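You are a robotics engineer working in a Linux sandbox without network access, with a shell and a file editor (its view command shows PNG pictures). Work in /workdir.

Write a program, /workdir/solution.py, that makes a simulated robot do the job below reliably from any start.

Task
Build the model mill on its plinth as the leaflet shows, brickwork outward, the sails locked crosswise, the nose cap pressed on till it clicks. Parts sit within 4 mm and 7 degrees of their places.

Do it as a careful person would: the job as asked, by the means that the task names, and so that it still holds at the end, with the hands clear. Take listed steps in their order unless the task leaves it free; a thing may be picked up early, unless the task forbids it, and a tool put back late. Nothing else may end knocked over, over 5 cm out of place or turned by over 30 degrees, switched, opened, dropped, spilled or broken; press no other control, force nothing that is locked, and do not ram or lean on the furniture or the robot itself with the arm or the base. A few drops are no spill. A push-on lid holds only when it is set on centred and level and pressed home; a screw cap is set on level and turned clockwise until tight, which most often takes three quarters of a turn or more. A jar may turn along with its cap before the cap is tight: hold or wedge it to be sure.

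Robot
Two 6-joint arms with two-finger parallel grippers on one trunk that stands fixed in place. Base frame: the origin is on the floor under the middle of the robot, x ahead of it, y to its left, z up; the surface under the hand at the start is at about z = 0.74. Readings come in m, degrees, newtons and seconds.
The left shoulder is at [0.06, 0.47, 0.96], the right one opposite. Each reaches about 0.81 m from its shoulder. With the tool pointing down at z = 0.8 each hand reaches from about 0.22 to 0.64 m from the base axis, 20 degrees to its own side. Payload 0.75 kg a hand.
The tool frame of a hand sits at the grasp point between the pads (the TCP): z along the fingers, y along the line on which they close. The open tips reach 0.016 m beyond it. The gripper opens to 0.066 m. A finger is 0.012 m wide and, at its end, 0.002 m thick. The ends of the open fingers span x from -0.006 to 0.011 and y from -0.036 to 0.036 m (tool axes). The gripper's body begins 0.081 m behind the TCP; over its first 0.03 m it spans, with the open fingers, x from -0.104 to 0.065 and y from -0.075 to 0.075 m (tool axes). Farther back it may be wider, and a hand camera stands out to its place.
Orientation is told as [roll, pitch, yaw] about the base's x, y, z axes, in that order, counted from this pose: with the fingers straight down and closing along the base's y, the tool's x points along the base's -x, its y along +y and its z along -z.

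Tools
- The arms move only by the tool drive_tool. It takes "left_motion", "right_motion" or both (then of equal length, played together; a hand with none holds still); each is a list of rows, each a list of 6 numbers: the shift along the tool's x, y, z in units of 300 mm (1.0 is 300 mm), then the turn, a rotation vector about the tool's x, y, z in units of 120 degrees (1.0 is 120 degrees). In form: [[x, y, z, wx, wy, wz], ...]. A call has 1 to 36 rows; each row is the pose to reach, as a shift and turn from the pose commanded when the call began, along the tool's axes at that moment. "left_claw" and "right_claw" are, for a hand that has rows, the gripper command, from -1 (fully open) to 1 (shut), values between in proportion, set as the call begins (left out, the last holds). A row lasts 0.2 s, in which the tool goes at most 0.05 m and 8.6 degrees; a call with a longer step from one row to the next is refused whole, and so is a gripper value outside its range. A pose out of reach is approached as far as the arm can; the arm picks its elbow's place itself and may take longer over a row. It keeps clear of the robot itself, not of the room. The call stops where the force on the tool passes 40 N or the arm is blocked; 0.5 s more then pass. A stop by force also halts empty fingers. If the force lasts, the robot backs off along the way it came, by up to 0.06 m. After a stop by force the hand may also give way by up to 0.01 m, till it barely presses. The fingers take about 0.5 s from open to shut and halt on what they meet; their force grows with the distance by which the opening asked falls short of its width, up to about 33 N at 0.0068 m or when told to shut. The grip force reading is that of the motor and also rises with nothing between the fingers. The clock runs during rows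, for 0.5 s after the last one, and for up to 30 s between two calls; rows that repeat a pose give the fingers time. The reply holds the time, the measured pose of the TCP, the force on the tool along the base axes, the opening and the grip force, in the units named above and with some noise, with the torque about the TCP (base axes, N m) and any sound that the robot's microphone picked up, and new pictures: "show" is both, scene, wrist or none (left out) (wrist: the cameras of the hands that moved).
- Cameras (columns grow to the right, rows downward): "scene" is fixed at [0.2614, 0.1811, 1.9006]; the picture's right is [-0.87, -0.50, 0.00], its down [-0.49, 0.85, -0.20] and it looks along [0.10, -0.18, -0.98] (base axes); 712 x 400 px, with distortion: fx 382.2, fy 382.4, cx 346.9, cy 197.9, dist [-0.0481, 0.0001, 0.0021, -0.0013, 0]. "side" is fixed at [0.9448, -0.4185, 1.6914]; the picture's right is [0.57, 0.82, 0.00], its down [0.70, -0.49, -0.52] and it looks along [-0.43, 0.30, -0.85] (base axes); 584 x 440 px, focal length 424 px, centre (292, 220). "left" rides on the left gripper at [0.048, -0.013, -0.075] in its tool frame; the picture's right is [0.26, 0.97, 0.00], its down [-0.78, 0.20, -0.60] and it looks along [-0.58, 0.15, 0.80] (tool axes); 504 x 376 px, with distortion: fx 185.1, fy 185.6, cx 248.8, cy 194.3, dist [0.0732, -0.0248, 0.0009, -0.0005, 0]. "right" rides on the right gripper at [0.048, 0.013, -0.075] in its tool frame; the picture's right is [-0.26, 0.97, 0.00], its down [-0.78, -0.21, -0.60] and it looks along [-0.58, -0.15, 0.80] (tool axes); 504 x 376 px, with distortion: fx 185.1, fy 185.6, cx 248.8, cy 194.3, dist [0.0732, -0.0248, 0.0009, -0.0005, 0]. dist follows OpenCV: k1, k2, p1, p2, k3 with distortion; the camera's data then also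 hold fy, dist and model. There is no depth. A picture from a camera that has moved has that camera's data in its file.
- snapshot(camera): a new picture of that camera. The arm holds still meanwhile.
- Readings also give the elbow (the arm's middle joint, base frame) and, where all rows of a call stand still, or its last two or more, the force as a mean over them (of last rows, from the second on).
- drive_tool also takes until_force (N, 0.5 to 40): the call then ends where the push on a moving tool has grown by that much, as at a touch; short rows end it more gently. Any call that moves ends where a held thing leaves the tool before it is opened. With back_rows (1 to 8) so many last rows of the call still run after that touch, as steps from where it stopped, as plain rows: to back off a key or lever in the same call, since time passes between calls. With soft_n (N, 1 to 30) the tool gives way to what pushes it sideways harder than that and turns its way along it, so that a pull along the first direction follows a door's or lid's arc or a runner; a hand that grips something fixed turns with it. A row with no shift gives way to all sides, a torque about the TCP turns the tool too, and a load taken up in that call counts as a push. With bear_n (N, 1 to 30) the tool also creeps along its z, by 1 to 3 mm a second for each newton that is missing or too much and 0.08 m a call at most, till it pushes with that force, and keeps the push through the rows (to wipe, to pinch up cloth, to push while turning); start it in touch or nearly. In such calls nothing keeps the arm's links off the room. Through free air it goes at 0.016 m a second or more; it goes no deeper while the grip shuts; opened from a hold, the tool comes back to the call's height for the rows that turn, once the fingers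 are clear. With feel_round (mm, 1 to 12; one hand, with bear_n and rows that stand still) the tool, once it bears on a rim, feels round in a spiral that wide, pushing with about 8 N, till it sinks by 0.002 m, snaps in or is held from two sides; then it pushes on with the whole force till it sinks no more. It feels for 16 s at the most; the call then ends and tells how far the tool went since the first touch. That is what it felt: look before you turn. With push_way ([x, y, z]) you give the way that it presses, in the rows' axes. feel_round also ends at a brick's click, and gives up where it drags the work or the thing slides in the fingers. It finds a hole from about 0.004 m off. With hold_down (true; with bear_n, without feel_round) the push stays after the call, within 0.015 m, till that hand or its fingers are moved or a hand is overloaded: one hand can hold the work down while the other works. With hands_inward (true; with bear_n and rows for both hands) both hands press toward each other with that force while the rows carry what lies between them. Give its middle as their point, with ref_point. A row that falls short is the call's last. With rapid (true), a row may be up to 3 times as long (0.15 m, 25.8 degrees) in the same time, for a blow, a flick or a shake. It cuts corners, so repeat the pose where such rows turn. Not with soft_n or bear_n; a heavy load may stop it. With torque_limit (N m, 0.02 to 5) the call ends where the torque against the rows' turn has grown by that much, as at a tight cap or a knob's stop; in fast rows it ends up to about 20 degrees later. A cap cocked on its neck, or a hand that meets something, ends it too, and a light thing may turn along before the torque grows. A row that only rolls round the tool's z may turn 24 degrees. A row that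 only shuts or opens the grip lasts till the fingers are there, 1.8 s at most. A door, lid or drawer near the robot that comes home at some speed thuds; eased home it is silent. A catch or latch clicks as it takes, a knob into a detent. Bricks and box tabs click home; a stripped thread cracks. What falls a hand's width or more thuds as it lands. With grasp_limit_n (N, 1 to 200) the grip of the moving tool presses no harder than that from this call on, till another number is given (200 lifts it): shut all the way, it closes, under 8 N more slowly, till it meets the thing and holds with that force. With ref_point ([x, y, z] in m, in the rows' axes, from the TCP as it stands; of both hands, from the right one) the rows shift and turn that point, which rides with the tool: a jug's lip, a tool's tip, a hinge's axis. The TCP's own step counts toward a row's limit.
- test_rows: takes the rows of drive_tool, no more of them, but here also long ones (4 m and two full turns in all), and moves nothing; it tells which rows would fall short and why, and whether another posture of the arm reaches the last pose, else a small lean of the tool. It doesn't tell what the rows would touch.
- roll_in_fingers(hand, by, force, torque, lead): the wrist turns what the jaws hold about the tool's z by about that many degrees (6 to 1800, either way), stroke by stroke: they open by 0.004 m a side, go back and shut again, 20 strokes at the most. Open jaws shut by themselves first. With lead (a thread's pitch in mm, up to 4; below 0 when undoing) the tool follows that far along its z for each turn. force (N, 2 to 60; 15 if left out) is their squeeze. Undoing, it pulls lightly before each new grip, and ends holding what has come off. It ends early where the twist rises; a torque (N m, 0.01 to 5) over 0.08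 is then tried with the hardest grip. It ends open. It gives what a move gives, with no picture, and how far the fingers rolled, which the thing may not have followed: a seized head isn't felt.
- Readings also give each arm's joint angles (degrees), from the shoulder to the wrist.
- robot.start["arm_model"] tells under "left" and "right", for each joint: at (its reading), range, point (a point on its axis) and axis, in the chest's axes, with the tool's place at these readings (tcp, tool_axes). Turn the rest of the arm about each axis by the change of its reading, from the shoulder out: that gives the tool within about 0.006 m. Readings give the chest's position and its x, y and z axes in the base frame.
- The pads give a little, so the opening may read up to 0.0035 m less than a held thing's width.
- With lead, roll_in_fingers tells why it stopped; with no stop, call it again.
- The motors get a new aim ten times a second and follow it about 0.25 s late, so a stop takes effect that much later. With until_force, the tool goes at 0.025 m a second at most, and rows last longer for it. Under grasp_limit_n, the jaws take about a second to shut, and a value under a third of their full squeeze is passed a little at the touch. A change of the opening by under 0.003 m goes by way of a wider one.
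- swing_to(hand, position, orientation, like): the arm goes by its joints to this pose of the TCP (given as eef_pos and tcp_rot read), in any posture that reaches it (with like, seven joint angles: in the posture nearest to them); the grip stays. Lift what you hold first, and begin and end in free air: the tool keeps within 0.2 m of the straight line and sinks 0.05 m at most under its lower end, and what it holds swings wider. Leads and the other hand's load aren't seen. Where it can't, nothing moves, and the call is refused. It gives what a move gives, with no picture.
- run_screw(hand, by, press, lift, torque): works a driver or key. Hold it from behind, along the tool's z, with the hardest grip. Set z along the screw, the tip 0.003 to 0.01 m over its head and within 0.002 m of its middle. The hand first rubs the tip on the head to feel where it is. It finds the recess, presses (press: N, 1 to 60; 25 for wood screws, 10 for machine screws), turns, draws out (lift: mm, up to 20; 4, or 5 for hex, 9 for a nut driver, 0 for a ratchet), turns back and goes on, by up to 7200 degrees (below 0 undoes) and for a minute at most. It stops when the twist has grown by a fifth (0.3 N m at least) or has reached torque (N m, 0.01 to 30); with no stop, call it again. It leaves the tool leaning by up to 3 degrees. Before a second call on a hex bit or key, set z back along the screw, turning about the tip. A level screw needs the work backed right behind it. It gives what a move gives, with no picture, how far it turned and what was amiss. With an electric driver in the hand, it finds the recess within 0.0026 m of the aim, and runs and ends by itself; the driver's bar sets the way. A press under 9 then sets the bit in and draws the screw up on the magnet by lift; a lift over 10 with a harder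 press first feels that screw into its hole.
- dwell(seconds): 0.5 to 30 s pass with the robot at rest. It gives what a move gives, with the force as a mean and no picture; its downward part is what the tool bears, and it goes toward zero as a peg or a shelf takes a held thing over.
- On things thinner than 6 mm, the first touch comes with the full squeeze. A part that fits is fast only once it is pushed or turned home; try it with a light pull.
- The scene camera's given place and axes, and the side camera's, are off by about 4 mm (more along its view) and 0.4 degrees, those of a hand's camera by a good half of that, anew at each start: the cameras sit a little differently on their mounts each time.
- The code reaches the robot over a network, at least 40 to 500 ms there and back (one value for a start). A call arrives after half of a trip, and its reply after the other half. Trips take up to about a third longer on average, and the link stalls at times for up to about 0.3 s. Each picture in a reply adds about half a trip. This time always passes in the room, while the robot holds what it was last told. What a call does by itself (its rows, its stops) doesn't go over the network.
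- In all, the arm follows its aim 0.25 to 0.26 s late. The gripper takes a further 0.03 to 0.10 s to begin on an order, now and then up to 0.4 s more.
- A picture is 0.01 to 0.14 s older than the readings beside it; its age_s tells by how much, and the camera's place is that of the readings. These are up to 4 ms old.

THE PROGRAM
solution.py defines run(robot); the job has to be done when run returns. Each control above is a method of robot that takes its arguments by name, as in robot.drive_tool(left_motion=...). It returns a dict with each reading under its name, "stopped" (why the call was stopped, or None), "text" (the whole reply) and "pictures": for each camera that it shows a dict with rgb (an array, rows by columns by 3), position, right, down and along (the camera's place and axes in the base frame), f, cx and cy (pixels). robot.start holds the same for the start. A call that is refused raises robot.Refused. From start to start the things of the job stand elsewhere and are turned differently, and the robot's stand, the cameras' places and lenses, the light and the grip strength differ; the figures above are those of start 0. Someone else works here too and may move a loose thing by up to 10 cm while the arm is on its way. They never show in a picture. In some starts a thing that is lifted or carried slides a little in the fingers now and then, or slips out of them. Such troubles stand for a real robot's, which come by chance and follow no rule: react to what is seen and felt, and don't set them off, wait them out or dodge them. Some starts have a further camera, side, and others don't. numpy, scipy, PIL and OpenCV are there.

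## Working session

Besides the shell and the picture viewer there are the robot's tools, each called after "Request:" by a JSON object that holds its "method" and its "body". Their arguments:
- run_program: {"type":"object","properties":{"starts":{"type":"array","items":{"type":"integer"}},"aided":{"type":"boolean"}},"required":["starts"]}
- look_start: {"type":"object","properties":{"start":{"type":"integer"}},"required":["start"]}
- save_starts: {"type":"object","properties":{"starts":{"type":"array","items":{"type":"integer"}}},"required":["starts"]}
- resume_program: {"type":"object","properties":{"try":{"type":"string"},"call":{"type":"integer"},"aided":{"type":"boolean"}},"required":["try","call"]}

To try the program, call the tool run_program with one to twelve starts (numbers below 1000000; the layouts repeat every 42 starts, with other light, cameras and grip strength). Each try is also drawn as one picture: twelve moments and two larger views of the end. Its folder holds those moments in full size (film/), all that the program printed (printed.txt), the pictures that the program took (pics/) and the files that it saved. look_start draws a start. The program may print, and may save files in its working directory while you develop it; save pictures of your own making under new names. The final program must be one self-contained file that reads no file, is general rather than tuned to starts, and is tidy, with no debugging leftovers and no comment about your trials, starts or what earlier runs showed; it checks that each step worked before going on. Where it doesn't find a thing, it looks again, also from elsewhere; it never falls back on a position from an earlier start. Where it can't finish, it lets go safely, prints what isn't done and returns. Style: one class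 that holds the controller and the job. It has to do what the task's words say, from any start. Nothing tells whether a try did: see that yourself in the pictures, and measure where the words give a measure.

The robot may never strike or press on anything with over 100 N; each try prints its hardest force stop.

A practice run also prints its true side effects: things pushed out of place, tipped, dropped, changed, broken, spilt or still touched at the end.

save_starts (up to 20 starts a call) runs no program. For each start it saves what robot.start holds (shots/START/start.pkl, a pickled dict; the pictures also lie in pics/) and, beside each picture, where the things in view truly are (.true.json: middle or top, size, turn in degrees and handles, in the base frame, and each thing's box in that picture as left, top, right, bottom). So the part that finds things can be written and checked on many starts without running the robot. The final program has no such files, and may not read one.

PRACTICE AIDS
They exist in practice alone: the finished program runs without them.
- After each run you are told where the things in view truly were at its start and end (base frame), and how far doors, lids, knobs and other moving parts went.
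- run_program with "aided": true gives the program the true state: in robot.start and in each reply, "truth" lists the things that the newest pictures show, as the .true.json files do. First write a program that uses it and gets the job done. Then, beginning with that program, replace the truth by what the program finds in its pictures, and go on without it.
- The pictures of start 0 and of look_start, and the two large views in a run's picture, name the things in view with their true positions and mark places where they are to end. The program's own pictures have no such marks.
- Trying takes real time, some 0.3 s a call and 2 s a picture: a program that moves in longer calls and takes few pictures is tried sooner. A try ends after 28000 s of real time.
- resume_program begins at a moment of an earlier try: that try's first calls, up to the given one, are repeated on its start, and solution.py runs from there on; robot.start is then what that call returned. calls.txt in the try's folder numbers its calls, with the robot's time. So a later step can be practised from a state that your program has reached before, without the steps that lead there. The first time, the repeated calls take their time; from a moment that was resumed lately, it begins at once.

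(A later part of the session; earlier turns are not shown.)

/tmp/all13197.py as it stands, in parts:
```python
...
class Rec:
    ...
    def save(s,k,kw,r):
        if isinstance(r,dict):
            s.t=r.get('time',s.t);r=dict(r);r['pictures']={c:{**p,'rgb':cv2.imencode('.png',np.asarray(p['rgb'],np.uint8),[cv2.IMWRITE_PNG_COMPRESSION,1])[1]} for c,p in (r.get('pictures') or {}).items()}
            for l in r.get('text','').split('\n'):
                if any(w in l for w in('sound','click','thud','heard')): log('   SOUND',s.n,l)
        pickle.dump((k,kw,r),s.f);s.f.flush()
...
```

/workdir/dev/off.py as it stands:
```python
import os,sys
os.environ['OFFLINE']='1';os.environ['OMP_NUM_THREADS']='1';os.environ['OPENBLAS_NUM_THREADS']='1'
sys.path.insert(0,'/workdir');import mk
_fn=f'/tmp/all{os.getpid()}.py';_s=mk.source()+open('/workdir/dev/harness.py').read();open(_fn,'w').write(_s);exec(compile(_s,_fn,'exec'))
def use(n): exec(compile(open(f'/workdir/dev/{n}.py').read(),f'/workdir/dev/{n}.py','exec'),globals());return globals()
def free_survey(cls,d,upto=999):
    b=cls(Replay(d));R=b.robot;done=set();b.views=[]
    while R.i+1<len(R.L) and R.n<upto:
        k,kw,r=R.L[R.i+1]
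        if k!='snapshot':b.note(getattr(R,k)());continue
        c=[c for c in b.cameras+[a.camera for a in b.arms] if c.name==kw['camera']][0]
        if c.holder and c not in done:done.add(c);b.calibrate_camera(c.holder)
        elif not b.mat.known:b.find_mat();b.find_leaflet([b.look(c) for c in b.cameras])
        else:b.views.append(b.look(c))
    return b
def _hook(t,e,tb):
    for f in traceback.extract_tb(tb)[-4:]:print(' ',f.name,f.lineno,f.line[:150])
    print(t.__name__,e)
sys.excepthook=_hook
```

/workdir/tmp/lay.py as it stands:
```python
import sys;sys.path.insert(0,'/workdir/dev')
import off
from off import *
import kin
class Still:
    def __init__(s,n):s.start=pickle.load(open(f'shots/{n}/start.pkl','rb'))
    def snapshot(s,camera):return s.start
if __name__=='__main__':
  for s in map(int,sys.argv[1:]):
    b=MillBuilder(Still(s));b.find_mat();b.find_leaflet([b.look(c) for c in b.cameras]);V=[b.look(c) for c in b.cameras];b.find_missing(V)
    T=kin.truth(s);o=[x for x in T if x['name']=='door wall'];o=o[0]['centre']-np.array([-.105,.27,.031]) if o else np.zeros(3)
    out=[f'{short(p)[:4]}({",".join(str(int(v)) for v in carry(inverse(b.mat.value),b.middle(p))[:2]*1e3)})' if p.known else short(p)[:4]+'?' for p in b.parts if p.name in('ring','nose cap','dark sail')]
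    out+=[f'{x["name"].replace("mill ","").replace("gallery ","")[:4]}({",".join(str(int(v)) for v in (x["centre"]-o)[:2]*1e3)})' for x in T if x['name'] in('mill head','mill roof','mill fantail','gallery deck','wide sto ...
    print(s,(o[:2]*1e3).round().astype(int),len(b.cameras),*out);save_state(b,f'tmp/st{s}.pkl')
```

```bash
cd /workdir; cat src/b_models.py
```

```text
# ---------------------------------------------------------------- the kit (millimetres; a part goes in along its -z)

QUARTERS = (0, 90, 180, 270)
TABLE_HEIGHT, MAT_THICKNESS = 0.740, 0.011
MAT_HALF = np.array([0.170, 0.420])
PLINTH_ON_MAT = place(10, 0, 16)
TABLE_AREA = (-0.205, 0.33), (-0.57, 0.59)
SURVEY = (-150, 70), (150, 80), (180, 270), (170, 450), (0, 460), (20, 220), (-160, 200), (-160, 330), (-160, 460)
SURROUNDINGS = [box((-220, 900), 1500, (-100, -11)), box((-1000, 900), (640, 900), (-100, 900))]
ROBOT_STAND = [box((-400, 170), 1400, (0, 865))]
SHAFT_TIP = np.array([-83, 0, 22]) * MM  # on the head
# How hard a part is rubbed about at one attempt after the other to get it in; nought is a straight push.
TAB, FLIMSY_TAB, PEG, SHAFT = (1,), (0.7, 1), (0, 0.8, 1), (0, 0, 0.5, 0.7)
# Where the head is held against the cap's push: point between the fingertips, line of closing, width, cost.
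BRACES = [((-1, y, 20), X, 54, 0) for y in (-14, 14)] + [((53.9, 0, 35.8), Z, 47.5, 20)]

# Ranges of log brightness, log red over green and log yellow over blue, relative to the mat.
COLOURS = {
    "green": ((-0.9, 0.5), (-0.65, -0.25), (0.10, 0.35)),
    "brown": ((-1.2, 0.2), (0.24, 0.45), (0.30, 0.62)),
    "black": ((-1.8, -0.45), (-0.03, 0.12), (-0.02, 0.15)),
    "white": ((-0.25, 1.2), (0.03, 0.11), (0.07, 0.19)),
    "red": ((-1.1, 0.5), (0.55, 1.30), (0.28, 0.72)),
    "beech": ((-0.7, 0.9), (0.11, 0.23), (0.24, 0.50)),
    "blue": ((-0.9, 0.4), (-0.50, -0.10), (-0.90, -0.30)),
    "yellow": ((-0.8, 0.5), (0.12, 0.32), (0.60, 1.50)),
    "orange": ((-0.9, 0.4), (0.38, 0.70), (0.55, 1.20)),
    "brick": ((-0.7, 0.3), (0.30, 0.80), (0.30, 0.75)),
}


def spins(count):
    return np.array([place(yaw=360 * k / count) for k in range(count)])


def fixture(solids, marks=(), colours=(), pitch=4.0, patches=()):
    return Record(**vars(shape(solids, marks, pitch)), colours=colours, patches=patches)


def part(solids, marks, colours, likenesses, gates, grips, patches=(), grip_pitch=15):
    """Likenesses are the turns that leave the part looking the same.
    A grip is (point between the fingertips, line of closing, width, cost)."""
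    model = fixture(solids, marks, colours, 1.5, patches)
    return Record(**vars(model), likenesses=likenesses, gates=gates, entry=gates[0].height, grips=grips, grip_pitch=grip_pitch,
                  grasps=None, rests=resting_turns(model, likenesses))


def gate(height, vigours, depth=4.5):
    """A height over its seat at which a part has to be lined up, and how far past that the hand aims."""
    return Record(height=height * MM, vigours=vigours, depth=depth * MM)


def peg(low, high):
    return np.vstack([box(24, 24, (low, high - 3)), box(21.8, 21.8, (low + 1, high))])


def mat_model():
    holders = [moved(box(51.8, 17.8, (0, 11.8)), -105, 170 + 50 * k, -30) for k in range(4)]
    holders += [moved(box(51.8, 16, (0, 8.8)), -95, -250 - 45 * k) for k in range(4)]
    holders += [moved(box(27.8, 42, (0, 12)), 135, 65), moved(box(17.8, 33.8, (0, 11)), 135, -40)]
    holders += [moved(box(20, 31.8, (0, 12)), -105, 385)]
    holders += [moved(box(29, 7.7, (0, 11.5)), 30, y) for y in (-255, -355)]
    pins = [moved(turned((5, 0), (5, 7), sides=6), x, y) for x, y in ((120, -305), (-124, 49))]
    stops = [moved(box((75.7, 85.3), 97, (0, 8)), 10, yaw=yaw) for yaw in QUARTERS]
    label = (-161, -147), 110
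    return fixture([box(339.5, 839.5, (-11, 0)), box(*label, (-1, -0.5)), *holders, *pins, *stops], [(rectangle(*label, 2, 0.3), Z)])


def leaflet_model():
    lean = rotation(-Y * 60 * DEG).T
    cells = [rectangle((low, low + 85), 404, 2, 0.3) for low in (12, 97, 182)]
    return fixture([box((0, 297), 420, (-4, 0)) @ lean], [(cell @ lean, Z @ lean) for cell in cells])


def plinth_model():
    posts = [moved(box((36.3, 43), (36.3, 43), (0, 47)), yaw=yaw) for yaw in QUARTERS]
    marks = [(moved(rectangle((35.8, 42.2), 40.7, 2, 0), yaw=yaw), Z) for yaw in QUARTERS]
    marks += [(rectangle((-64.3, -52.6), 20.7, 2, 0), Z), (rectangle((-74.7, -64.4), 30, 2, 0.2), Z)]
    return fixture([box(149.8, 149.8, (-15.8, 0)), *posts], marks, ("green", "black"), 1.5)


def wall_model(width, heights, door):
    grips = [((x, 0, z), Y, 6, abs(x) / 25 + abs(z - 35) / 25) for x in (0, -21, 21) for z in (41, 20)]
    grips += [((x, 0, 24.7), Z, 49.4, 1) for x in (-28, 28)]
    faces = [(rectangle(52, (16, 42), 1, 3 * side), Y * side, (colour,), True) for side, colour in ((-1, "brick"), (1, "beech"))]
    patches = [faces, [(rectangle(9, (21, 32), 1, -3), -Y, ("blue",), door)]]
    return part([box(71, 6, (0, 49.4)), box(40, 6, (-11.6, 0))], [(rectangle(width, heights, 1, -3), -Y)],
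                ("beech", "brick"), spins(1), [gate(47, PEG), gate(12, TAB)], grips, patches)


def railing_model():
    bars = [box(108, 4, (0, 3.5)), box(108, 4, (18.7, 23)), box(40, 4, (-9, 0))]
    posts = [moved(box(5, 4, (3.5, 18.7)), 12.87 * k) for k in range(-4, 5)]
    grips = [((12.87 * k, 0, 17), Y, 4, k * k / 3) for k in range(4)] + [((32, 0, 11.5), Z, 23, 1)]
    return part(bars + posts, [], ("white",), spins(2), [gate(9, TAB)], grips)


def step_model():
    grips = [((5, 0, 7), Y, 32, 0), ((6, 0, 11), X, 16, 0.8), ((0, 0, 3.5), X, 28, 0.5), ((-6, 0, 3.5), Y, 32, 0.8)]
    solids = [box(28, 31.8, (0, 7)), box((-2, 14), 31.8, (7, 14)), np.vstack([box(11, 20, (-9, 0)), box(8.5, 17.5, (-11, -1))])]
    return part(solids, [], ("white",), spins(1), [gate(11, TAB)], grips)


def deck_model():
    slots = [(moved(rectangle((56.9, 61.3), 40.9, 2, 0), yaw=yaw), Z) for yaw in QUARTERS]
    solids = [box(132, 132, (-7.8, 0)), peg(0, 18.1), box(70, 70, (-15.9, -7.8))]
    return part(solids, slots, ("brown",), spins(4), [gate(8, PEG)], [((0, 0, 7.5), Y, 24, 0), ((50, 0, -3.9), Z, 8, 2)])


def storey_model(width, colour):
    window = rectangle(6.4, (13.5, 23.9), 0, 0)
    window[:, 0] = width / 2 - window[:, 2] * 3 / 37 + 0.3
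    marks = [(moved(window, yaw=yaw), moved(X, yaw=yaw)) for yaw in QUARTERS]
    grips = [((0, 0, 44), Y, 24, 0), ((0, 0, 24), Y, width - 4, 1.5), ((0, 0, 24), unit(X + Y), width - 4, 1.5)]
    solids = [turned((width - 0.2, 0), (width - 6, 36.9), sides=8), peg(36.9, 55)]
    return part(solids, marks, (colour,), spins(4), [gate(18, PEG)], grips)


def head_model():
    shaft = turned((5.9, -27.9), (5.9, -81), (4, -83))[:, [2, 0, 1]] + Z * 22
    solids = [box((-27.9, 25.9), 39.8, (0, 31.9)), box((25.9, 69.8), 11.8, (12.1, 22.9)), shaft]
    marks = [(rectangle(24.7, 10.7, 2, 31.9), Z), (rectangle((43.6, 64.2), 4.7, 2, 22.9), Z)]
    grips = [((x, 0, 17), Y, 40, abs(x) / 30) for x in (0, -15, 14)] + [((38, 0, 17.5), Y, 12, 1.5), ((-20, 0, 16), Z, 32, 1)]
    return part(solids, marks, ("beech", "white"), spins(1), [gate(18, PEG)], grips)


def roof_model():
    solids = [prism(mirrored([(22.9, 0), (22.9, 9.4), (14.8, 21.1), (0, 27.9)]), 0, 53.9), box(24, 10, (-11.2, 0))]
    grips = [((0, 0, 14), X, 54, 0.3), ((0, 12, 15), X, 54, 0.9), ((0, 0, 5), Y, 46, 0.3), ((16, 0, 5), Y, 46, 0.9)]
    grips += [((x, -3.5, 9.7), rotation(X * 30 * DEG) @ Y, 43.4, 7 + abs(x) / 13) for x in (0, -13, 13)]
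    return part(solids, [], ("blue",), spins(2), [gate(11.5, FLIMSY_TAB, 3.5)], grips, grip_pitch=10)


def fantail_model():
    wheel = prism(mirrored([(7.7, 0.1), (18.4, 11), (18.4, 26.2), (7.7, 36.9)]), 1, 3.9)
    grips = [((0, 0, 24), Y, 4, 0), ((4, 0, 30), Y, 4, 0.4), ((10, 0, 20), Y, 4, 0.5)]
    grips += [((0, 0, 18.5), rotation(Y * tilt * DEG) @ X, width, cost)
              for tilt, width, cost in ((0, 37, 0.5), (45, 37, 0.9), (33, 39.7, 3))]
    solids = [wheel, box(27.8, 3.9, (0, 5.8)), box(20, 3.9, (-9.5, 0))]
    return part(solids, [], ("yellow",), spins(2), [gate(10, FLIMSY_TAB, 3.2)], grips, grip_pitch=7.5)


def sail_model(hub_side, colour, heights):
    arm = np.vstack([box((8.4, 22.4), 15.9, 9.9), rectangle(5, 3.8, 0, 88)])
    cloth = box((27.5, 86.6), (2, 27), 2)
    solids = [arm, moved(arm, yaw=180), cloth, moved(cloth, yaw=180), box(16.8, 15.9, sorted((0, 5 * hub_side))),
              turned((15.6, 5 * hub_side), (15.6, 16.8 * hub_side))]
    marks = [(circle(6.8, 16.8 * hub_side), Z * hub_side), (circle(6.8, 0), -Z * hub_side)]
    grips = [((19, 0, 0), Y, 16, 0.2), ((0, 0, 5 * hub_side), Y, 16, 0), ((19, 0, 0), Z, 10, 1), ((38, 10.2, 0), Y, 34, 2)]
    bar, canvas = np.outer([-40, -28, -16, 16, 28, 40], X), np.outer([-70, -60, -45, 45, 60, 70], X + Y / 4)
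    patches = [[(points, side, paint, True) for side in (Z, -Z)] for points, paint in ((bar, (colour,)), (canvas, ("white", "beech")))]
    gates = [gate(height, SHAFT) for height in heights]
    return part(solids, marks, (colour, "white", "beech", "brown"), spins(2), gates, grips, patches)


def ring_model():
    marks = [(circle(6.7, 11), Z), (circle(6.7, 0), -Z)]
    likenesses = np.vstack([spins(16), spins(16) @ pose(Z * 11 * MM, X * np.pi)])
    return part([turned((15.4, 0), (15.4, 11))], marks, ("orange",), likenesses, [gate(54.6, SHAFT)], [((0, 0, 5.5), Y, 16, 0)])


def cap_model():
    solid = turned((17.4, 0), (17.4, 15.2), (13.2, 17), (6.3, 19))
    return part([solid], [(circle(6.5, 0), -Z)], ("red",), spins(32), [gate(8, SHAFT)], [((0, 0, 8.5), Y, 18, 0)])


def kit():
    """The parts in the leaflet's order: name, model, what it sits on, its seat there, and its holders on the mat."""
    window_wall, railing = wall_model(20.4, (15, 37), door=False), railing_model()
    wall_holders = [place(-105, 170 + 50 * k, 12.4, yaw) for k in range(4) for yaw in (-30, 150)]
    railing_holders = [place(-95, -250 - 45 * k, 9.7) for k in range(4)]

    def on_shaft(x, yaw=0):
        return pose(np.array([x, 0, 22]) * MM, -Y * 90 * DEG) @ place(yaw=yaw)

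    return [
        *[(f"{side} window wall", window_wall, "plinth", place(yaw=yaw) @ place(y=-39), wall_holders)
          for side, yaw in (("back", 90), ("right", 0))],
        ("door wall", wall_model(21, (9.3, 42.2), door=True), "plinth", place(-39, yaw=-90), wall_holders),
        ("left window wall", window_wall, "plinth", place(y=39, yaw=180), wall_holders),
        ("doorstep", step_model(), "plinth", place(-58), [place(-105, 385, 12, yaw) for yaw in (0, 180)]),
        ("deck", deck_model(), "plinth", place(z=57.4), []),
        *[(f"{side} railing", railing, "deck", place(yaw=yaw) @ place(y=-59.1), railing_holders)
          for side, yaw in (("back", 90), ("left", 180), ("right", 0), ("front", 270))],
        ("wide storey", storey_model(58, "black"), "deck", place(), []),
        ("medium storey", storey_model(52, "white"), "wide storey", place(z=37), []),
        ("narrow storey", storey_model(46, "red"), "medium storey", place(z=37), []),
        ("head", head_model(), "narrow storey", place(z=37), []),
        ("fantail", fantail_model(), "head", place(53.9, 0, 23), [place(135, -40, 11.2, 90)]),
        ("roof", roof_model(), "head", place(z=32), [place(135, 65, 12.3, 90)]),
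        ("ring", ring_model(), "head", on_shaft(-28.4), []),
        ("dark sail", sail_model(-1, "brown", [42.6]), "head", on_shaft(-57.3, -45), []),
        ("light sail", sail_model(1, "beech", [25.9, 10.3]), "head", on_shaft(-57.3, 45), [place(30, -305, 16.1, 90)]),
        ("nose cap", cap_model(), "head", on_shaft(-75), []),
    ]
```

```bash
cd /workdir; ls shots/37 shots/37/pics; ls runs/027_start79 runs/027_start79/pics | head -60; cat tmp/roof2.py; cat tmp/nud.py
```

```text
shots/37:
pics
start.pkl

shots/37/pics:
000_left.json
000_left.png
000_left.true.json
000_right.json
000_right.png
000_right.true.json
000_scene.json
000_scene.png
000_scene.true.json
000_side.json
000_side.png
000_side.true.json
runs/027_start79:
calls.pkl
calls.txt
film
film.png
log.txt
ov
pics
printed.txt
solution.py
state0000.pkl

runs/027_start79/pics:
000_left.json
000_left.png
000_right.json
000_right.png
000_scene.json
000_scene.png
000_side.json
000_side.png
002_left.json
002_left.png
006_right.json
006_right.png
008_scene.json
008_scene.png
009_scene.json
009_scene.png
010_side.json
010_side.png
011_scene.json
011_scene.png
012_side.json
012_side.png
014_left.json
014_left.png
017_left.json
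017_left.png
020_left.json
020_left.png
022_left.json
022_left.png
025_left.json
025_left.png
027_left.json
027_left.png
030_left.json
030_left.png
032_left.json
032_left.png
035_left.json
035_left.png
037_left.json
037_left.png
040_left.json
040_left.png
042_left.json
042_left.png
045_left.json
import sys;sys.path.insert(0,'/workdir/tmp')
from fake import *
n=sys.argv[1]
b=make(n);st=b.step_named('roof');t=b.parts[b.steps.index(st)];m=t.model
for nm in sys.argv[2:-1]:b.parts[b.steps.index(b.step_named(nm))].known=False
R=[]
pairs=[]
for dx in eval(sys.argv.pop()):
  for xa in (15,20,25,28):
    for (ya,za),(yb,zb) in (((22.9,9.4),(-22.9,0)),((22.9,5),(-22.9,5)),((22.9,8),(-22.9,8)),((22.9,9.4),(-22.9,4)),((22,13.5),(-22.9,0)),((22,13.5),(-22.9,4)),((21,16),(-22.9,2))):
        pairs.append((np.array([xa,ya,za]),np.array([xa-2*dx,yb,zb])));pairs.append(tuple(p*[-1,1,1] for p in pairs[-1]))
for a,c in pairs:
    line=unit(a-c);w=np.linalg.norm(a-c)
    ways=rotation(np.outer(np.arange(0,360,2.5)*DEG,line))@unit(np.cross(line,Z))
    T=np.array([f@pose(-PINCH) for s in (1,-1) for f in frames_of((a+c)/2*MM,line*s,ways)])
    T=(m.likenesses[:,None]@T).reshape(-1,4,4)
    for arm in b.arms:
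        ok=np.isfinite(posture_cost(b.postures(arm,t.value@T)))
        if not ok.any():continue
        TT=T[ok];W=np.full(len(TT),w*MM)
        room=straddles(m,TT,opening(W))
        cost=b.reach_costs(arm,t,t.value@TT,W,Z*LIFT)
        cost[room<-1.3*MM]=np.inf
        k=cost.argmin()
        if np.isfinite(cost[k]):R.append((cost[k],arm.name,a,c,w,room[k]*1e3,(t.value@TT[k])[:3,2],np.sort(cost)[:4].round(1)))
R.sort(key=lambda r:r[0])
for r in R[:25]:print('%.1f'%r[0],r[1],r[2],r[3],'w %.1f room %.1f'%r[4:6],r[6].round(2),r[7])
import sys;sys.path.insert(0,'/workdir/tmp')
from fake import *
n=sys.argv[1];name=sys.argv[2]
if n[0]=='s':b=make(n)
else:b=Fake(Still(0));load_state(b,n);b.out=[]
st=b.step_named(name);t=b.parts[b.steps.index(st)]
for nm in sys.argv[3:]:b.parts[b.steps.index(b.step_named(nm))].known=False
b.failures=0;b.say=print
tg=b.costs_to_go(st,t,3,parking=True);print('pick',b.cheapest_pick([t],tg)[0])
for k in range(3):
    t0=time.time();r=b.cheapest_nudge(t)
    if r:print(r[0].name,'at',carry(t.value@r[1],PINCH)*1e3-b.middle(t)*1e3,'dir',(t.value@r[1])[:3,2].round(2),'shift',(t.value[:3,:3]@r[2]*1e3).round(),b.nudge_plan[:2],mmdeg(twist_between(np.eye(4),b.nudge_plan[2])))
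    print(round(time.time()-t0,1))
```

```bash
cd /workdir; python3 -c "
from PIL import Image
a=Image.open('shots/37/pics/000_scene.png').convert('RGB');b=Image.open('shots/37/pics/000_side.png').convert('RGB')
print(a.size,b.size)
a=a.resize((a.width*2,a.height*2),Image.LANCZOS);b=b.resize((b.width*2,b.height*2),Image.LANCZOS)
c=Image.new('RGB',(max(a.width,b.width),a.height+b.height));c.paste(a,(0,0));c.paste(b,(0,a.height));c.save('tmp/a.png')
"; python3 -c "
import json
for t in json.load(open('/workdir/shots/37/pics/000_scene.true.json')):print(t)
" | cut -c1-220 | head -30; cat tmp/fake.py | head -80
```

```text
(712, 400) (584, 440)
time_s
things
import sys;sys.path.insert(0,'/workdir/dev');sys.path.insert(0,'/workdir/tmp')
import off
from off import *
from lay import Still
Still.Refused=type('R',(Exception,),{})
class Fake(MillBuilder):
    out=None
    def report(s,*a):pass
    def say(s,*a):pass
    def follow(s,arm,P,*k):
        if not np.isfinite(P).all():raise Trouble('reach')
        s.note_pose(arm,joint_frames(arm.shoulder,np.array(P[-1]))[-1]);return {'text':'click'}
    def set_gap(s,arm,g,**k): arm.gap=g if g>arm.width else arm.width-MM
    def regain_aim(s,a):pass
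    def snapshot(s,c):return Record(pose=s.where(c),scores={})
    def study(s,v,*f,**k):v.scores={t:.9 for t in f};return v
    def study_again(s,*a):pass
    def judge(s,t,g,*a):s.j=getattr(s,'j',0)+1e-7;return .9+s.j,g
    def identify(s,*a):return 0,None
    def press_home(s,w):s.glide(w.arm,s.seating(w,0));s.out+=[f'nowatch {short(w.step)}']*(len(w.cameras)<2)
    def squeeze(s,*a):s.clicked=True
    def brace(s,a):
        try:super().brace(a)
        finally:c=s.brace_costs;s.out.append(f'BRACE{a.name[0]} {c[0,:144].min():.1f} {c[:,:144].min():.1f} {c[:,144:].min():.1f}')
    def recover(s,t):s.out.append('!'+str(t).replace('the ','')+'<'+'/'.join(f.name for f in traceback.extract_tb(t.__traceback__)[3:])+'>'*('way' in str(t)) if 'way' in str(t) else '!'+str(t)[:8]);sys.stdout=None;super().recover(t);sys.stdout=sys.__stdout__
    def search(s,t):raise Trouble('lost')
    def take(s,arm,t,g):
        if not t.holder and (s.plan_cost[0]>6 or abs(g[2])>.2):s.out.append(f'{short(t)}:{arm.name[0]}{s.plan_cost[0]:.0f}'+(f'sk{g[2]/DEG:.0f}' if g[2] else '')+f'w{g[1]*1e3:.0f}')
        super().take(arm,t,g)
    def change_grasp(s,t,f,tk):s.out.append('PASS' if tk else 'LAY');super().change_grasp(t,f,tk)
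    def park(s,t):s.out.append('PARK');super().park(t)
def make(n):
    b=Fake(Still(0));load_state(b,f'tmp/{n}.pkl');b.out=[]
    for st,t in zip(b.steps,b.parts):t.moves_left=3*(st.base!='plinth' and len(st.holders)<4);t.doubts=0
    for t in b.parts+[b.mat,b.plinth,b.leaflet,b.jaws]:t.base=None;t.freedom=1
    for a in b.arms:a.home=np.array([-25*a.side,-27,122,0,75,0])*DEG
    for a in b.arms:a.way_back=None;a.wear=0;a.width=0;b.follow(a,[a.home])
    b.room[1]=(shape(ROBOT_STAND,pitch=500),np.eye(4))
    return b
if __name__=='__main__':
  for n in sys.argv[1:]:
    b=make(n);t0=time.time()
    for st in b.steps:
        if st is b.steps[-1]:o=b.out;b.out=[];save_state(b,f'tmp/cap_{n}.pkl');b.out=o
        C=[t for t in b.loose_parts(st) if t.known]
        if not C or not b.attempt(lambda:b.add(st),2):
            t=b.arms[0].load or b.arms[1].load
            if t:b.hand_to(t,None);t.known=False
            if not t or t.model is not st.model:t=b.loose_parts(st)[0]
            b.put(t,b.seat(st),spread(0,0));b.built[st.name]=t;b.out+=['FAIL '+short(st)]*bool(C)
    print(n,b.mat.value[:2,3],' '.join(b.out),f'{time.time()-t0:.0f}s',flush=True)
```

View /workdir/tmp/a.png

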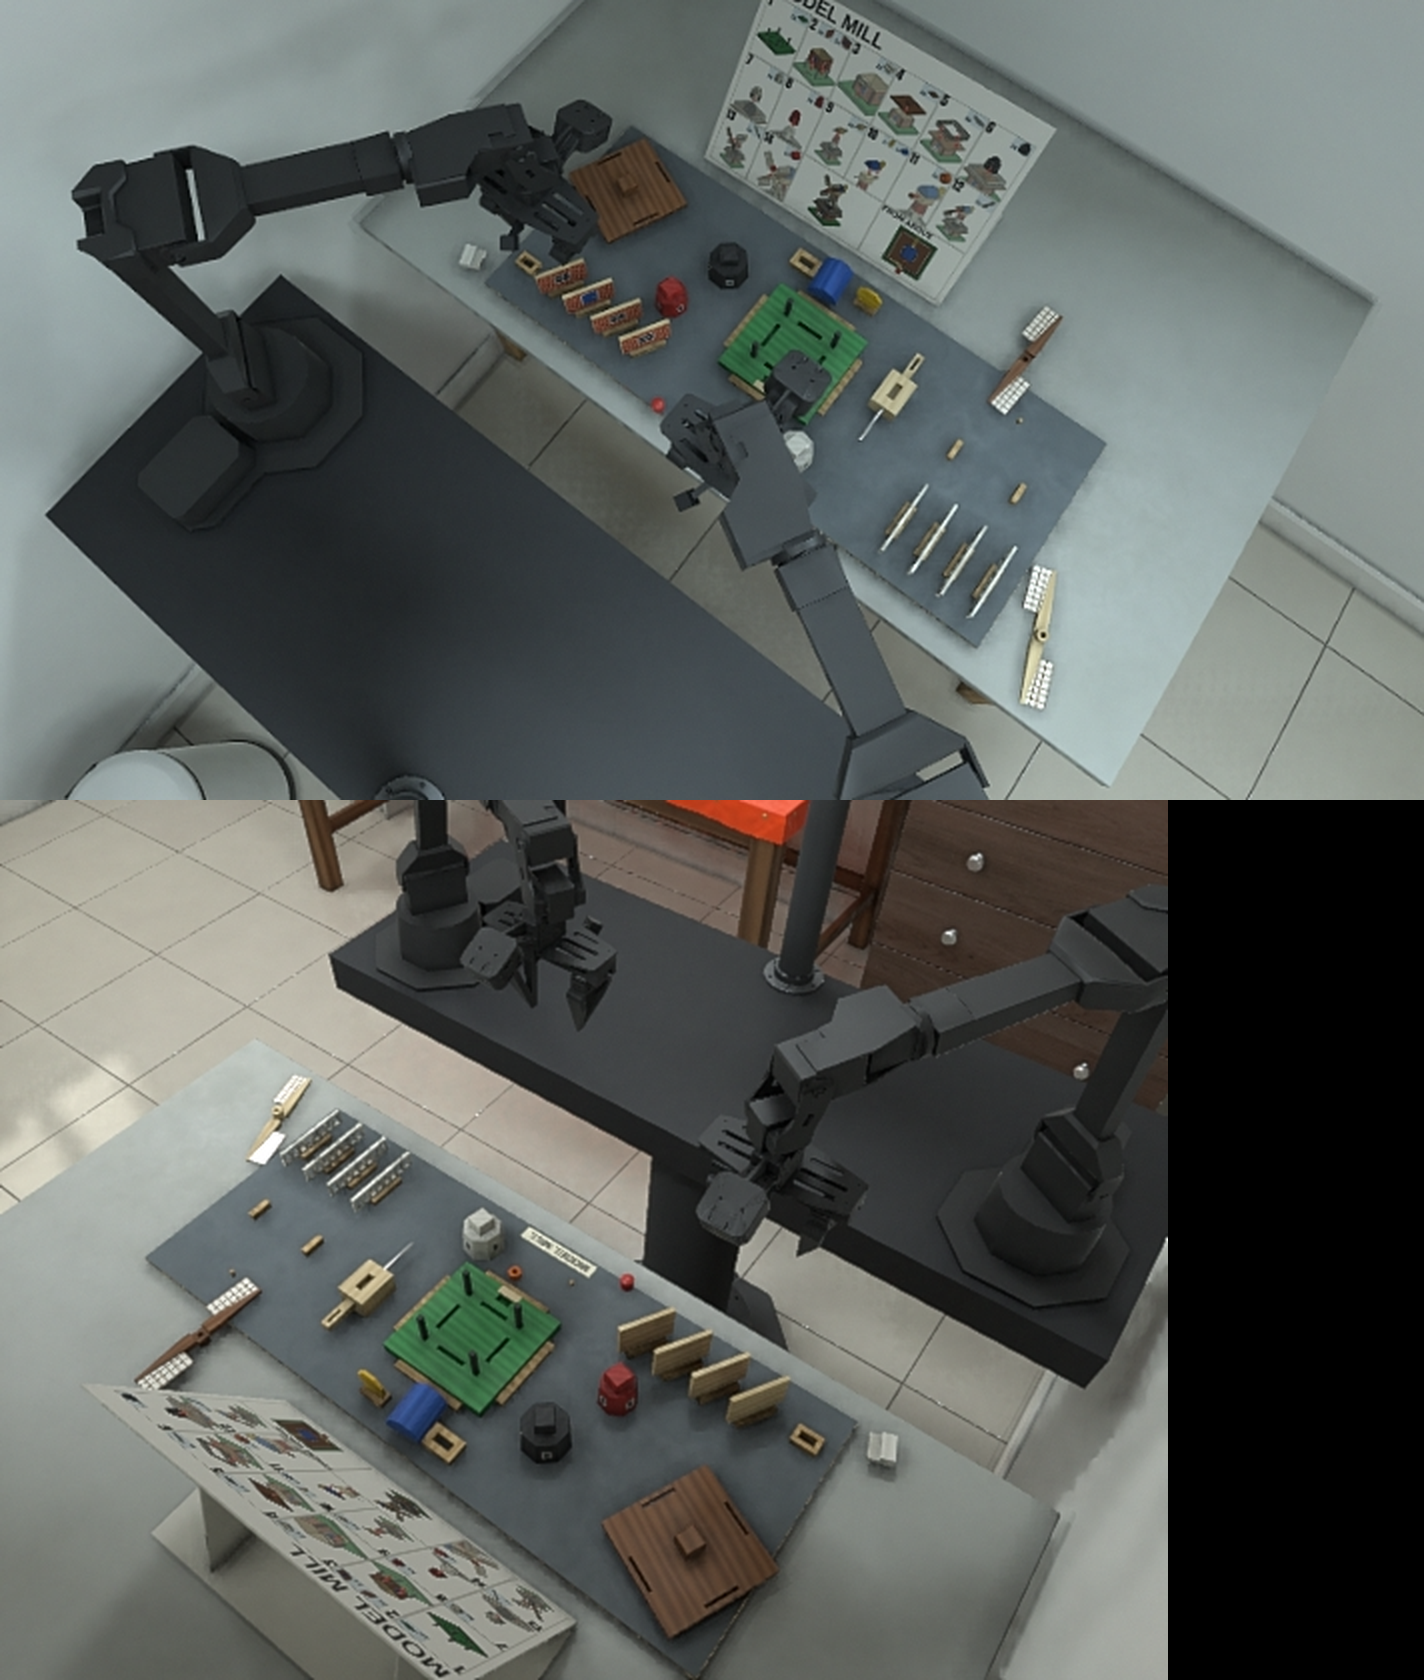

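```bash
cd /workdir; cat src/f_motion.py
```

```text
    # ------------------------------------------------------------ moving

    @staticmethod
    def postures(arm, tools):
        """The joint readings at which the tool truly has these poses."""
        return joints_for(0, inverse(arm.base.value) @ tools @ nudged(np.eye(4), -arm.play.value)) - arm.error

    @staticmethod
    def arm_balls(arm, joints, gap, load=np.zeros((0, 4))):
        frames = [arm.base.value @ frame for frame in joint_frames(0, joints + arm.error)]
        joined = np.stack([frames[k][..., :3, 3] for k in (0, 2, 3)], -2)
        centres = LIMBS[:, :3] @ joined
        limbs = np.concatenate([centres, np.broadcast_to(LIMBS[:, 3:], centres.shape[:-1] + (1,))], -1)
        other_camera = np.nonzero((SHUT_HAND[:, 0] > 30 * MM) & (SHUT_HAND[:, 1] * arm.camera.value[1, 3] < 0))[0]
        return np.concatenate([np.delete(hand_at(frames[-1], gap, load), other_camera, -2), limbs], -2)

    @staticmethod
    def load_balls(arm):
        skin = carry(arm.load.value, arm.load.model.skin) if arm.load else np.zeros((0, 3))
        return np.c_[skin, np.full(len(skin), 2 * MM)]

    def clearance(self, balls, ignoring=(), enough=15 * MM, furniture=True):
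        """For each set of balls, the room left to the things and the furniture."""
        flat = balls.reshape(-1, 4)
        gaps = np.full(len(flat), enough)
        low, high = (flat[:, :3] - flat[:, 3:]).min(0), (flat[:, :3] + flat[:, 3:]).max(0)
        for model, frame in self.room * furniture + [(thing.model, self.where(thing)) for thing in self.things() if thing not in ignoring]:
            centre = carry(frame, model.centre)
            if np.linalg.norm(centre - np.clip(centre, low, high)) < model.radius + enough:
                gaps = np.minimum(gaps, gaps_to(model, frame, flat, enough))
        return gaps.reshape(balls.shape[:-1]).min(-1)

    def arm_clearance(self, arm, postures, enough=15 * MM):
        """The room that the arm has in these postures, with what it holds and with the other arm where it is."""
        other = self.other(arm)
        balls = self.arm_balls(arm, postures, arm.gap, self.load_balls(arm))
        return np.minimum(self.clearance(balls, [arm.load], enough), least_gap(balls, self.arm_balls(other, other.joints, other.gap)))

    def send(self, arm, aims, **options):
        """Plays commanded poses as rows."""
        poses = [arm.commanded]
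        for aim in aims:
            start, (distance, angle) = poses[-1], apart(poses[-1], aim)
            count = int(max(distance / 0.048, angle / (8.3 * DEG))) + 1
            poses += [nudged(start, twist_between(start, aim) * (k + 1) / count) for k in range(count)]
        poses = poses[1:]
        while poses:
            rows = [twist_between(arm.commanded, aim) / spread(300, 120) for aim in poses[:36]]
            rows = list(itertools.takewhile(lambda row: np.abs(row).max() < 1, rows))
            reply = self.robot.drive_tool(**{f"{arm.name}_motion": np.array(rows).tolist()}, **options)
            arm.commanded, poses = poses[len(rows) - 1], poses[len(rows):]
            self.check_move(reply, [arm])

    def check_move(self, reply, arms):
        """Takes the readings, and makes sure that the move ran to its end and nothing was lost on the way."""
        self.note(reply)
        mishap = reply["stopped"] or "out of reach" in reply["text"] and "a pose was out of reach"
        for arm in arms if mishap else ():
            arm.commanded, arm.lost_aim = arm.reading if reply["stopped"] else self.aim_for(arm, arm.joints), True
        for arm, thing in [(arm, arm.load) for arm in arms if arm.load and arm.gap < EMPTY_GAP]:
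            self.hand_to(thing, None)
            thing.known, mishap = False, f"the {thing.name} left the {arm.name} hand"
        if mishap:
            raise Trouble(mishap)

    @staticmethod
    def aim_for(arm, posture, way=0, force=np.zeros(3)):
        """The pose to command for a posture: it makes up for the droop, leads each joint by its friction
        the way it is to turn, and adds what presses the tool with the given force."""
        frames = joint_frames(arm.shoulder, posture)
        torques = weight_torques(frames)
        friction = np.array([0.25, 0.22 + 0.077 * abs(torques[1]), 0.48, 0.15, 0.15, 0.3]) * DEG
        pressing = GIVE * (force @ frames[-1][:3, :3] @ tool_rates(frames)[:3])
        aim = posture - DROOP * torques + friction * way + pressing + arm.bias
        return joint_frames(arm.shoulder, np.minimum(aim, FARTHEST_AIM))[-1]

    def follow(self, arm, postures, forces=np.zeros(3)):
        """Goes through the postures, pushing with the given forces, and comes to rest in the last."""
        if not np.isfinite(postures).all():
            raise Trouble(f"the {arm.name} arm does not reach that far")
        ways = np.clip(np.diff(postures, axis=0, prepend=[arm.joints]) / (0.04 * DEG), -1, 1)
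        aims = [self.aim_for(arm, *row) for row in zip(postures, ways, np.broadcast_to(forces, (len(ways), 3)))]
        self.send(arm, aims + [aims[-1], self.aim_for(arm, postures[-1])])

    def glide(self, arm, goal, step=15 * MM):
        """Moves the tool in a straight line."""
        (distance, angle), twist = apart(arm.tool, goal), twist_between(arm.tool, goal)
        count = int(max(distance / step, angle / (5 * DEG))) + 1
        self.follow(arm, self.postures(arm, np.array([nudged(arm.tool, twist * (k + 1) / count) for k in range(count)])))

    def rub(self, arm, tools, axis, vigour, pull=np.zeros(3)):
        """Goes through the poses, swaying to and fro across the axis."""
        sideways, outward, _ = frames_of(0 * Z, tools[0, :3, 3] - arm.shoulder, axis)[:3, :3].T
        waves = np.sin(np.outer(np.arange(len(tools)), (1, 1.6)) + self.random.uniform(0, 2 * np.pi, 2))
        waves[-1] = 0
        ways = vigour * waves @ [outward, sideways]
        self.follow(arm, self.postures(arm, shifted(tools, 1.6 * MM * ways)), 0.7 * ways + pull)

    def settle(self, arm, goal, within, lenient=np.zeros(3)):
        """Brings the tool to a pose through free air, learning by how much each joint misses its aim.
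        A miss counts less along the lenient direction."""
        for _ in range(4):
            miss = carry(goal, PINCH) - carry(arm.tool, PINCH)
            if np.linalg.norm(miss - 0.7 * lenient * (miss @ lenient)) < within and apart(arm.tool, goal)[1] < within / 0.05:
                break
            self.glide(arm, goal)
            arm.bias = np.clip(arm.bias + 0.2 * (self.postures(arm, goal) - arm.joints), -DEG, DEG)

    def regain_aim(self, arm):
        """Rows count from the commanded pose, which a stop leaves unsure; a swing to the spot sets it anew."""
        aim = self.aim_for(arm, arm.joints)
        turn = Rotation.from_matrix(aim[:3, :3] @ POINTING_DOWN).as_euler("xyz", degrees=True)
        try:
            self.note(self.robot.swing_to(hand=arm.name, position=aim[:3, 3].tolist(), orientation=turn.tolist()))
            arm.commanded, arm.lost_aim = aim, False
        except self.robot.Refused:
            arm.lost_aim = True

    def set_gap(self, arm, gap, **options):
        if gap < WIDEST or arm.gap < WIDEST - MM:
            options[f"{arm.name}_claw"] = float(np.clip(1 - 2 * gap / WIDEST, -1, 1))
            self.send(arm, [arm.commanded], **options)

    @staticmethod
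    def path_through(corners, step, turn):
        """Postures along straight lines between postures, so close that the tool shifts and turns by no more than given."""
        path = []
        for start, end in zip(corners, corners[1:]):
            tools = joint_frames(0, np.linspace(start, end, 5))[-1]
            count = int(4 * np.max([np.divide(apart(a, b), (step, turn)) for a, b in zip(tools, tools[1:])])) + 1
            path += list(np.linspace(start, end, max(count, int(np.abs(end - start).max() / (2 * turn)) + 1) + 1)[1:])

    def detours(self, arm, paths):
        """Ways to prolong one of the paths: raising the arm, drawing the hand back, then whatever chance offers."""
        def raised(posture, degrees):
            return posture - np.eye(6)[1] * degrees * DEG

        def drawn(posture, shift):
            return joints_for(0, joint_frames(0, posture)[-1] @ pose(shift))

        yield from ((paths[0], raised(paths[0][0], degrees)) for degrees in (4, 12))
        yield paths[0], drawn(paths[0][0], -Z * 45 * MM)
        yield paths[-1], raised(paths[-1][-1], 15)
        while True:
            path = paths[self.random.integers(len(paths))]
            yield path, np.r_[arm.home[:3], path[-1][3:]]
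            yield path, drawn(path[-1], self.random.normal(-15 * Z, 30) * MM)
            yield path, raised(path[-1], 5) + self.random.normal(0, [6, 6, 12, 12, 15, 25]) * DEG

    def route(self, arm, goal):
        """Corners of a free path to a posture, or None; near its ends it may be as close to things as they are."""
        ends = np.array([arm.joints, goal])
        places, rooms = joint_frames(0, ends)[-1][:, :3, 3], self.arm_clearance(arm, ends)
        rooms = np.minimum(rooms - 2 * MM, 0.55 * rooms)

        def is_free(*corners):
            path = self.path_through(corners, 8 * MM, 4 * DEG)
            ramps = rooms + 0.15 * np.linalg.norm(joint_frames(0, path)[-1][:, None, :3, 3] - places, axis=2)
            return (self.arm_clearance(arm, path) > np.minimum(ramps.min(1), 12 * MM)).all()

        if is_free(*ends):
            return list(ends)
        trees = [[[end]] for end in ends]
        growths = [self.detours(arm, tree) for tree in trees]
        for side in (0, 1) * 80:
            path, via = next(growths[side])
            via = np.clip(via, LOWEST, HIGHEST)
            if np.isfinite(via).all() and is_free(path[-1], via):
                trees[side].append(path + [via])
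                for mate in trees[1 - side][-3:]:
                    if is_free(via, mate[-1]):
                        return (path + [via] + mate[::-1])[::1 - 2 * side]
        return None

    def travel(self, arm, goal, may_ask=True):
        """Goes to a posture on a free path; the other arm may be asked to make way."""
        other = self.other(arm)
        if not np.isfinite(goal).all():
            raise Trouble(f"the {arm.name} arm does not reach that far")
        room = least_gap(self.arm_balls(arm, goal, arm.gap), self.arm_balls(other, other.joints, other.gap))
        corners = room > 0 and self.route(arm, goal)
        if not corners and may_ask and not other.load:
            self.go_home(other)
            corners = self.route(arm, goal)
        if not corners:
            raise Trouble(f"the {arm.name} arm has no free way")
        self.take_route(arm, corners)

    def take_route(self, arm, corners):
        path = np.vstack([arm.joints, self.path_through(corners, 28 * MM if arm.load else 38 * MM, 7 * DEG)])
        self.follow(arm, np.vstack([path[:2].mean(0), path[1:-1], 0.3 * path[-2] + 0.7 * path[-1], path[-1]]))
        arm.bias = arm.bias * 0.6
        if arm.load:
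            self.unsettle(arm.load, spread(0.6, 1.5))
        if arm.lost_aim and self.arm_clearance(arm, arm.joints) > 10 * MM:
            self.regain_aim(arm)

    def go_home(self, arm):
        if np.abs(arm.joints - arm.home)[:3].max() > 5 * DEG:
            self.travel(arm, np.r_[arm.home[:5], np.clip(arm.joints[5], -1.5, 1.5)], may_ask=False)

    def face(self, arm, point, distances, dislike, clear_of=None):
        """Points the hand's camera at a point; `dislike` prices the directions from there to the camera."""
        slopes, bearings, rolls, distances = (grid.ravel()[:, None] for grid in np.meshgrid(
            np.arange(5, 90, 16) * DEG, np.arange(0, 360, 20) * DEG, np.arange(0, 360, 45) * DEG, distances))
        level = np.cos(bearings) * X + np.sin(bearings) * Y
        back, across = np.cos(slopes) * level + np.sin(slopes) * Z, np.cross(Z, level)
        tools = frames_of(point + back * distances, across * np.cos(rolls) + np.cross(back, across) * np.sin(rolls), -back)
        tools = shifted(tools, tools[:, :3, 0] * (0.25 * distances - 25 * MM))
        postures, eyes = self.postures(arm, tools), (tools @ arm.camera.value)[:, :3, 3]
        costs = posture_cost(postures) + np.abs(postures - arm.joints) @ EFFORT + dislike(unit(eyes - point)) + 15 * distances[:, 0]
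        order = np.argsort(costs + self.failures * self.random.random(len(costs)))[:np.isfinite(costs).sum()]
        for batch in np.array_split(order, len(order) // 60 + 1)[:12] if len(order) else ():
            fine = self.arm_clearance(arm, postures[batch]) > 12 * MM
            if clear_of is not None:
                fine &= least_gap(self.arm_balls(arm, postures[batch], arm.gap), clear_of) > 20 * MM
            for k in batch[fine][:8]:
                near = [point + unit(eyes[k] - point) * 25 * MM]
                hidden = any(hides(thing.model, thing.value, eyes[k], np.array(near))[0] for thing in self.things() if not thing.holder)
                corners = not hidden and self.route(arm, postures[k])
                if corners:
                    self.take_route(arm, corners)
                    return True
        return False
```

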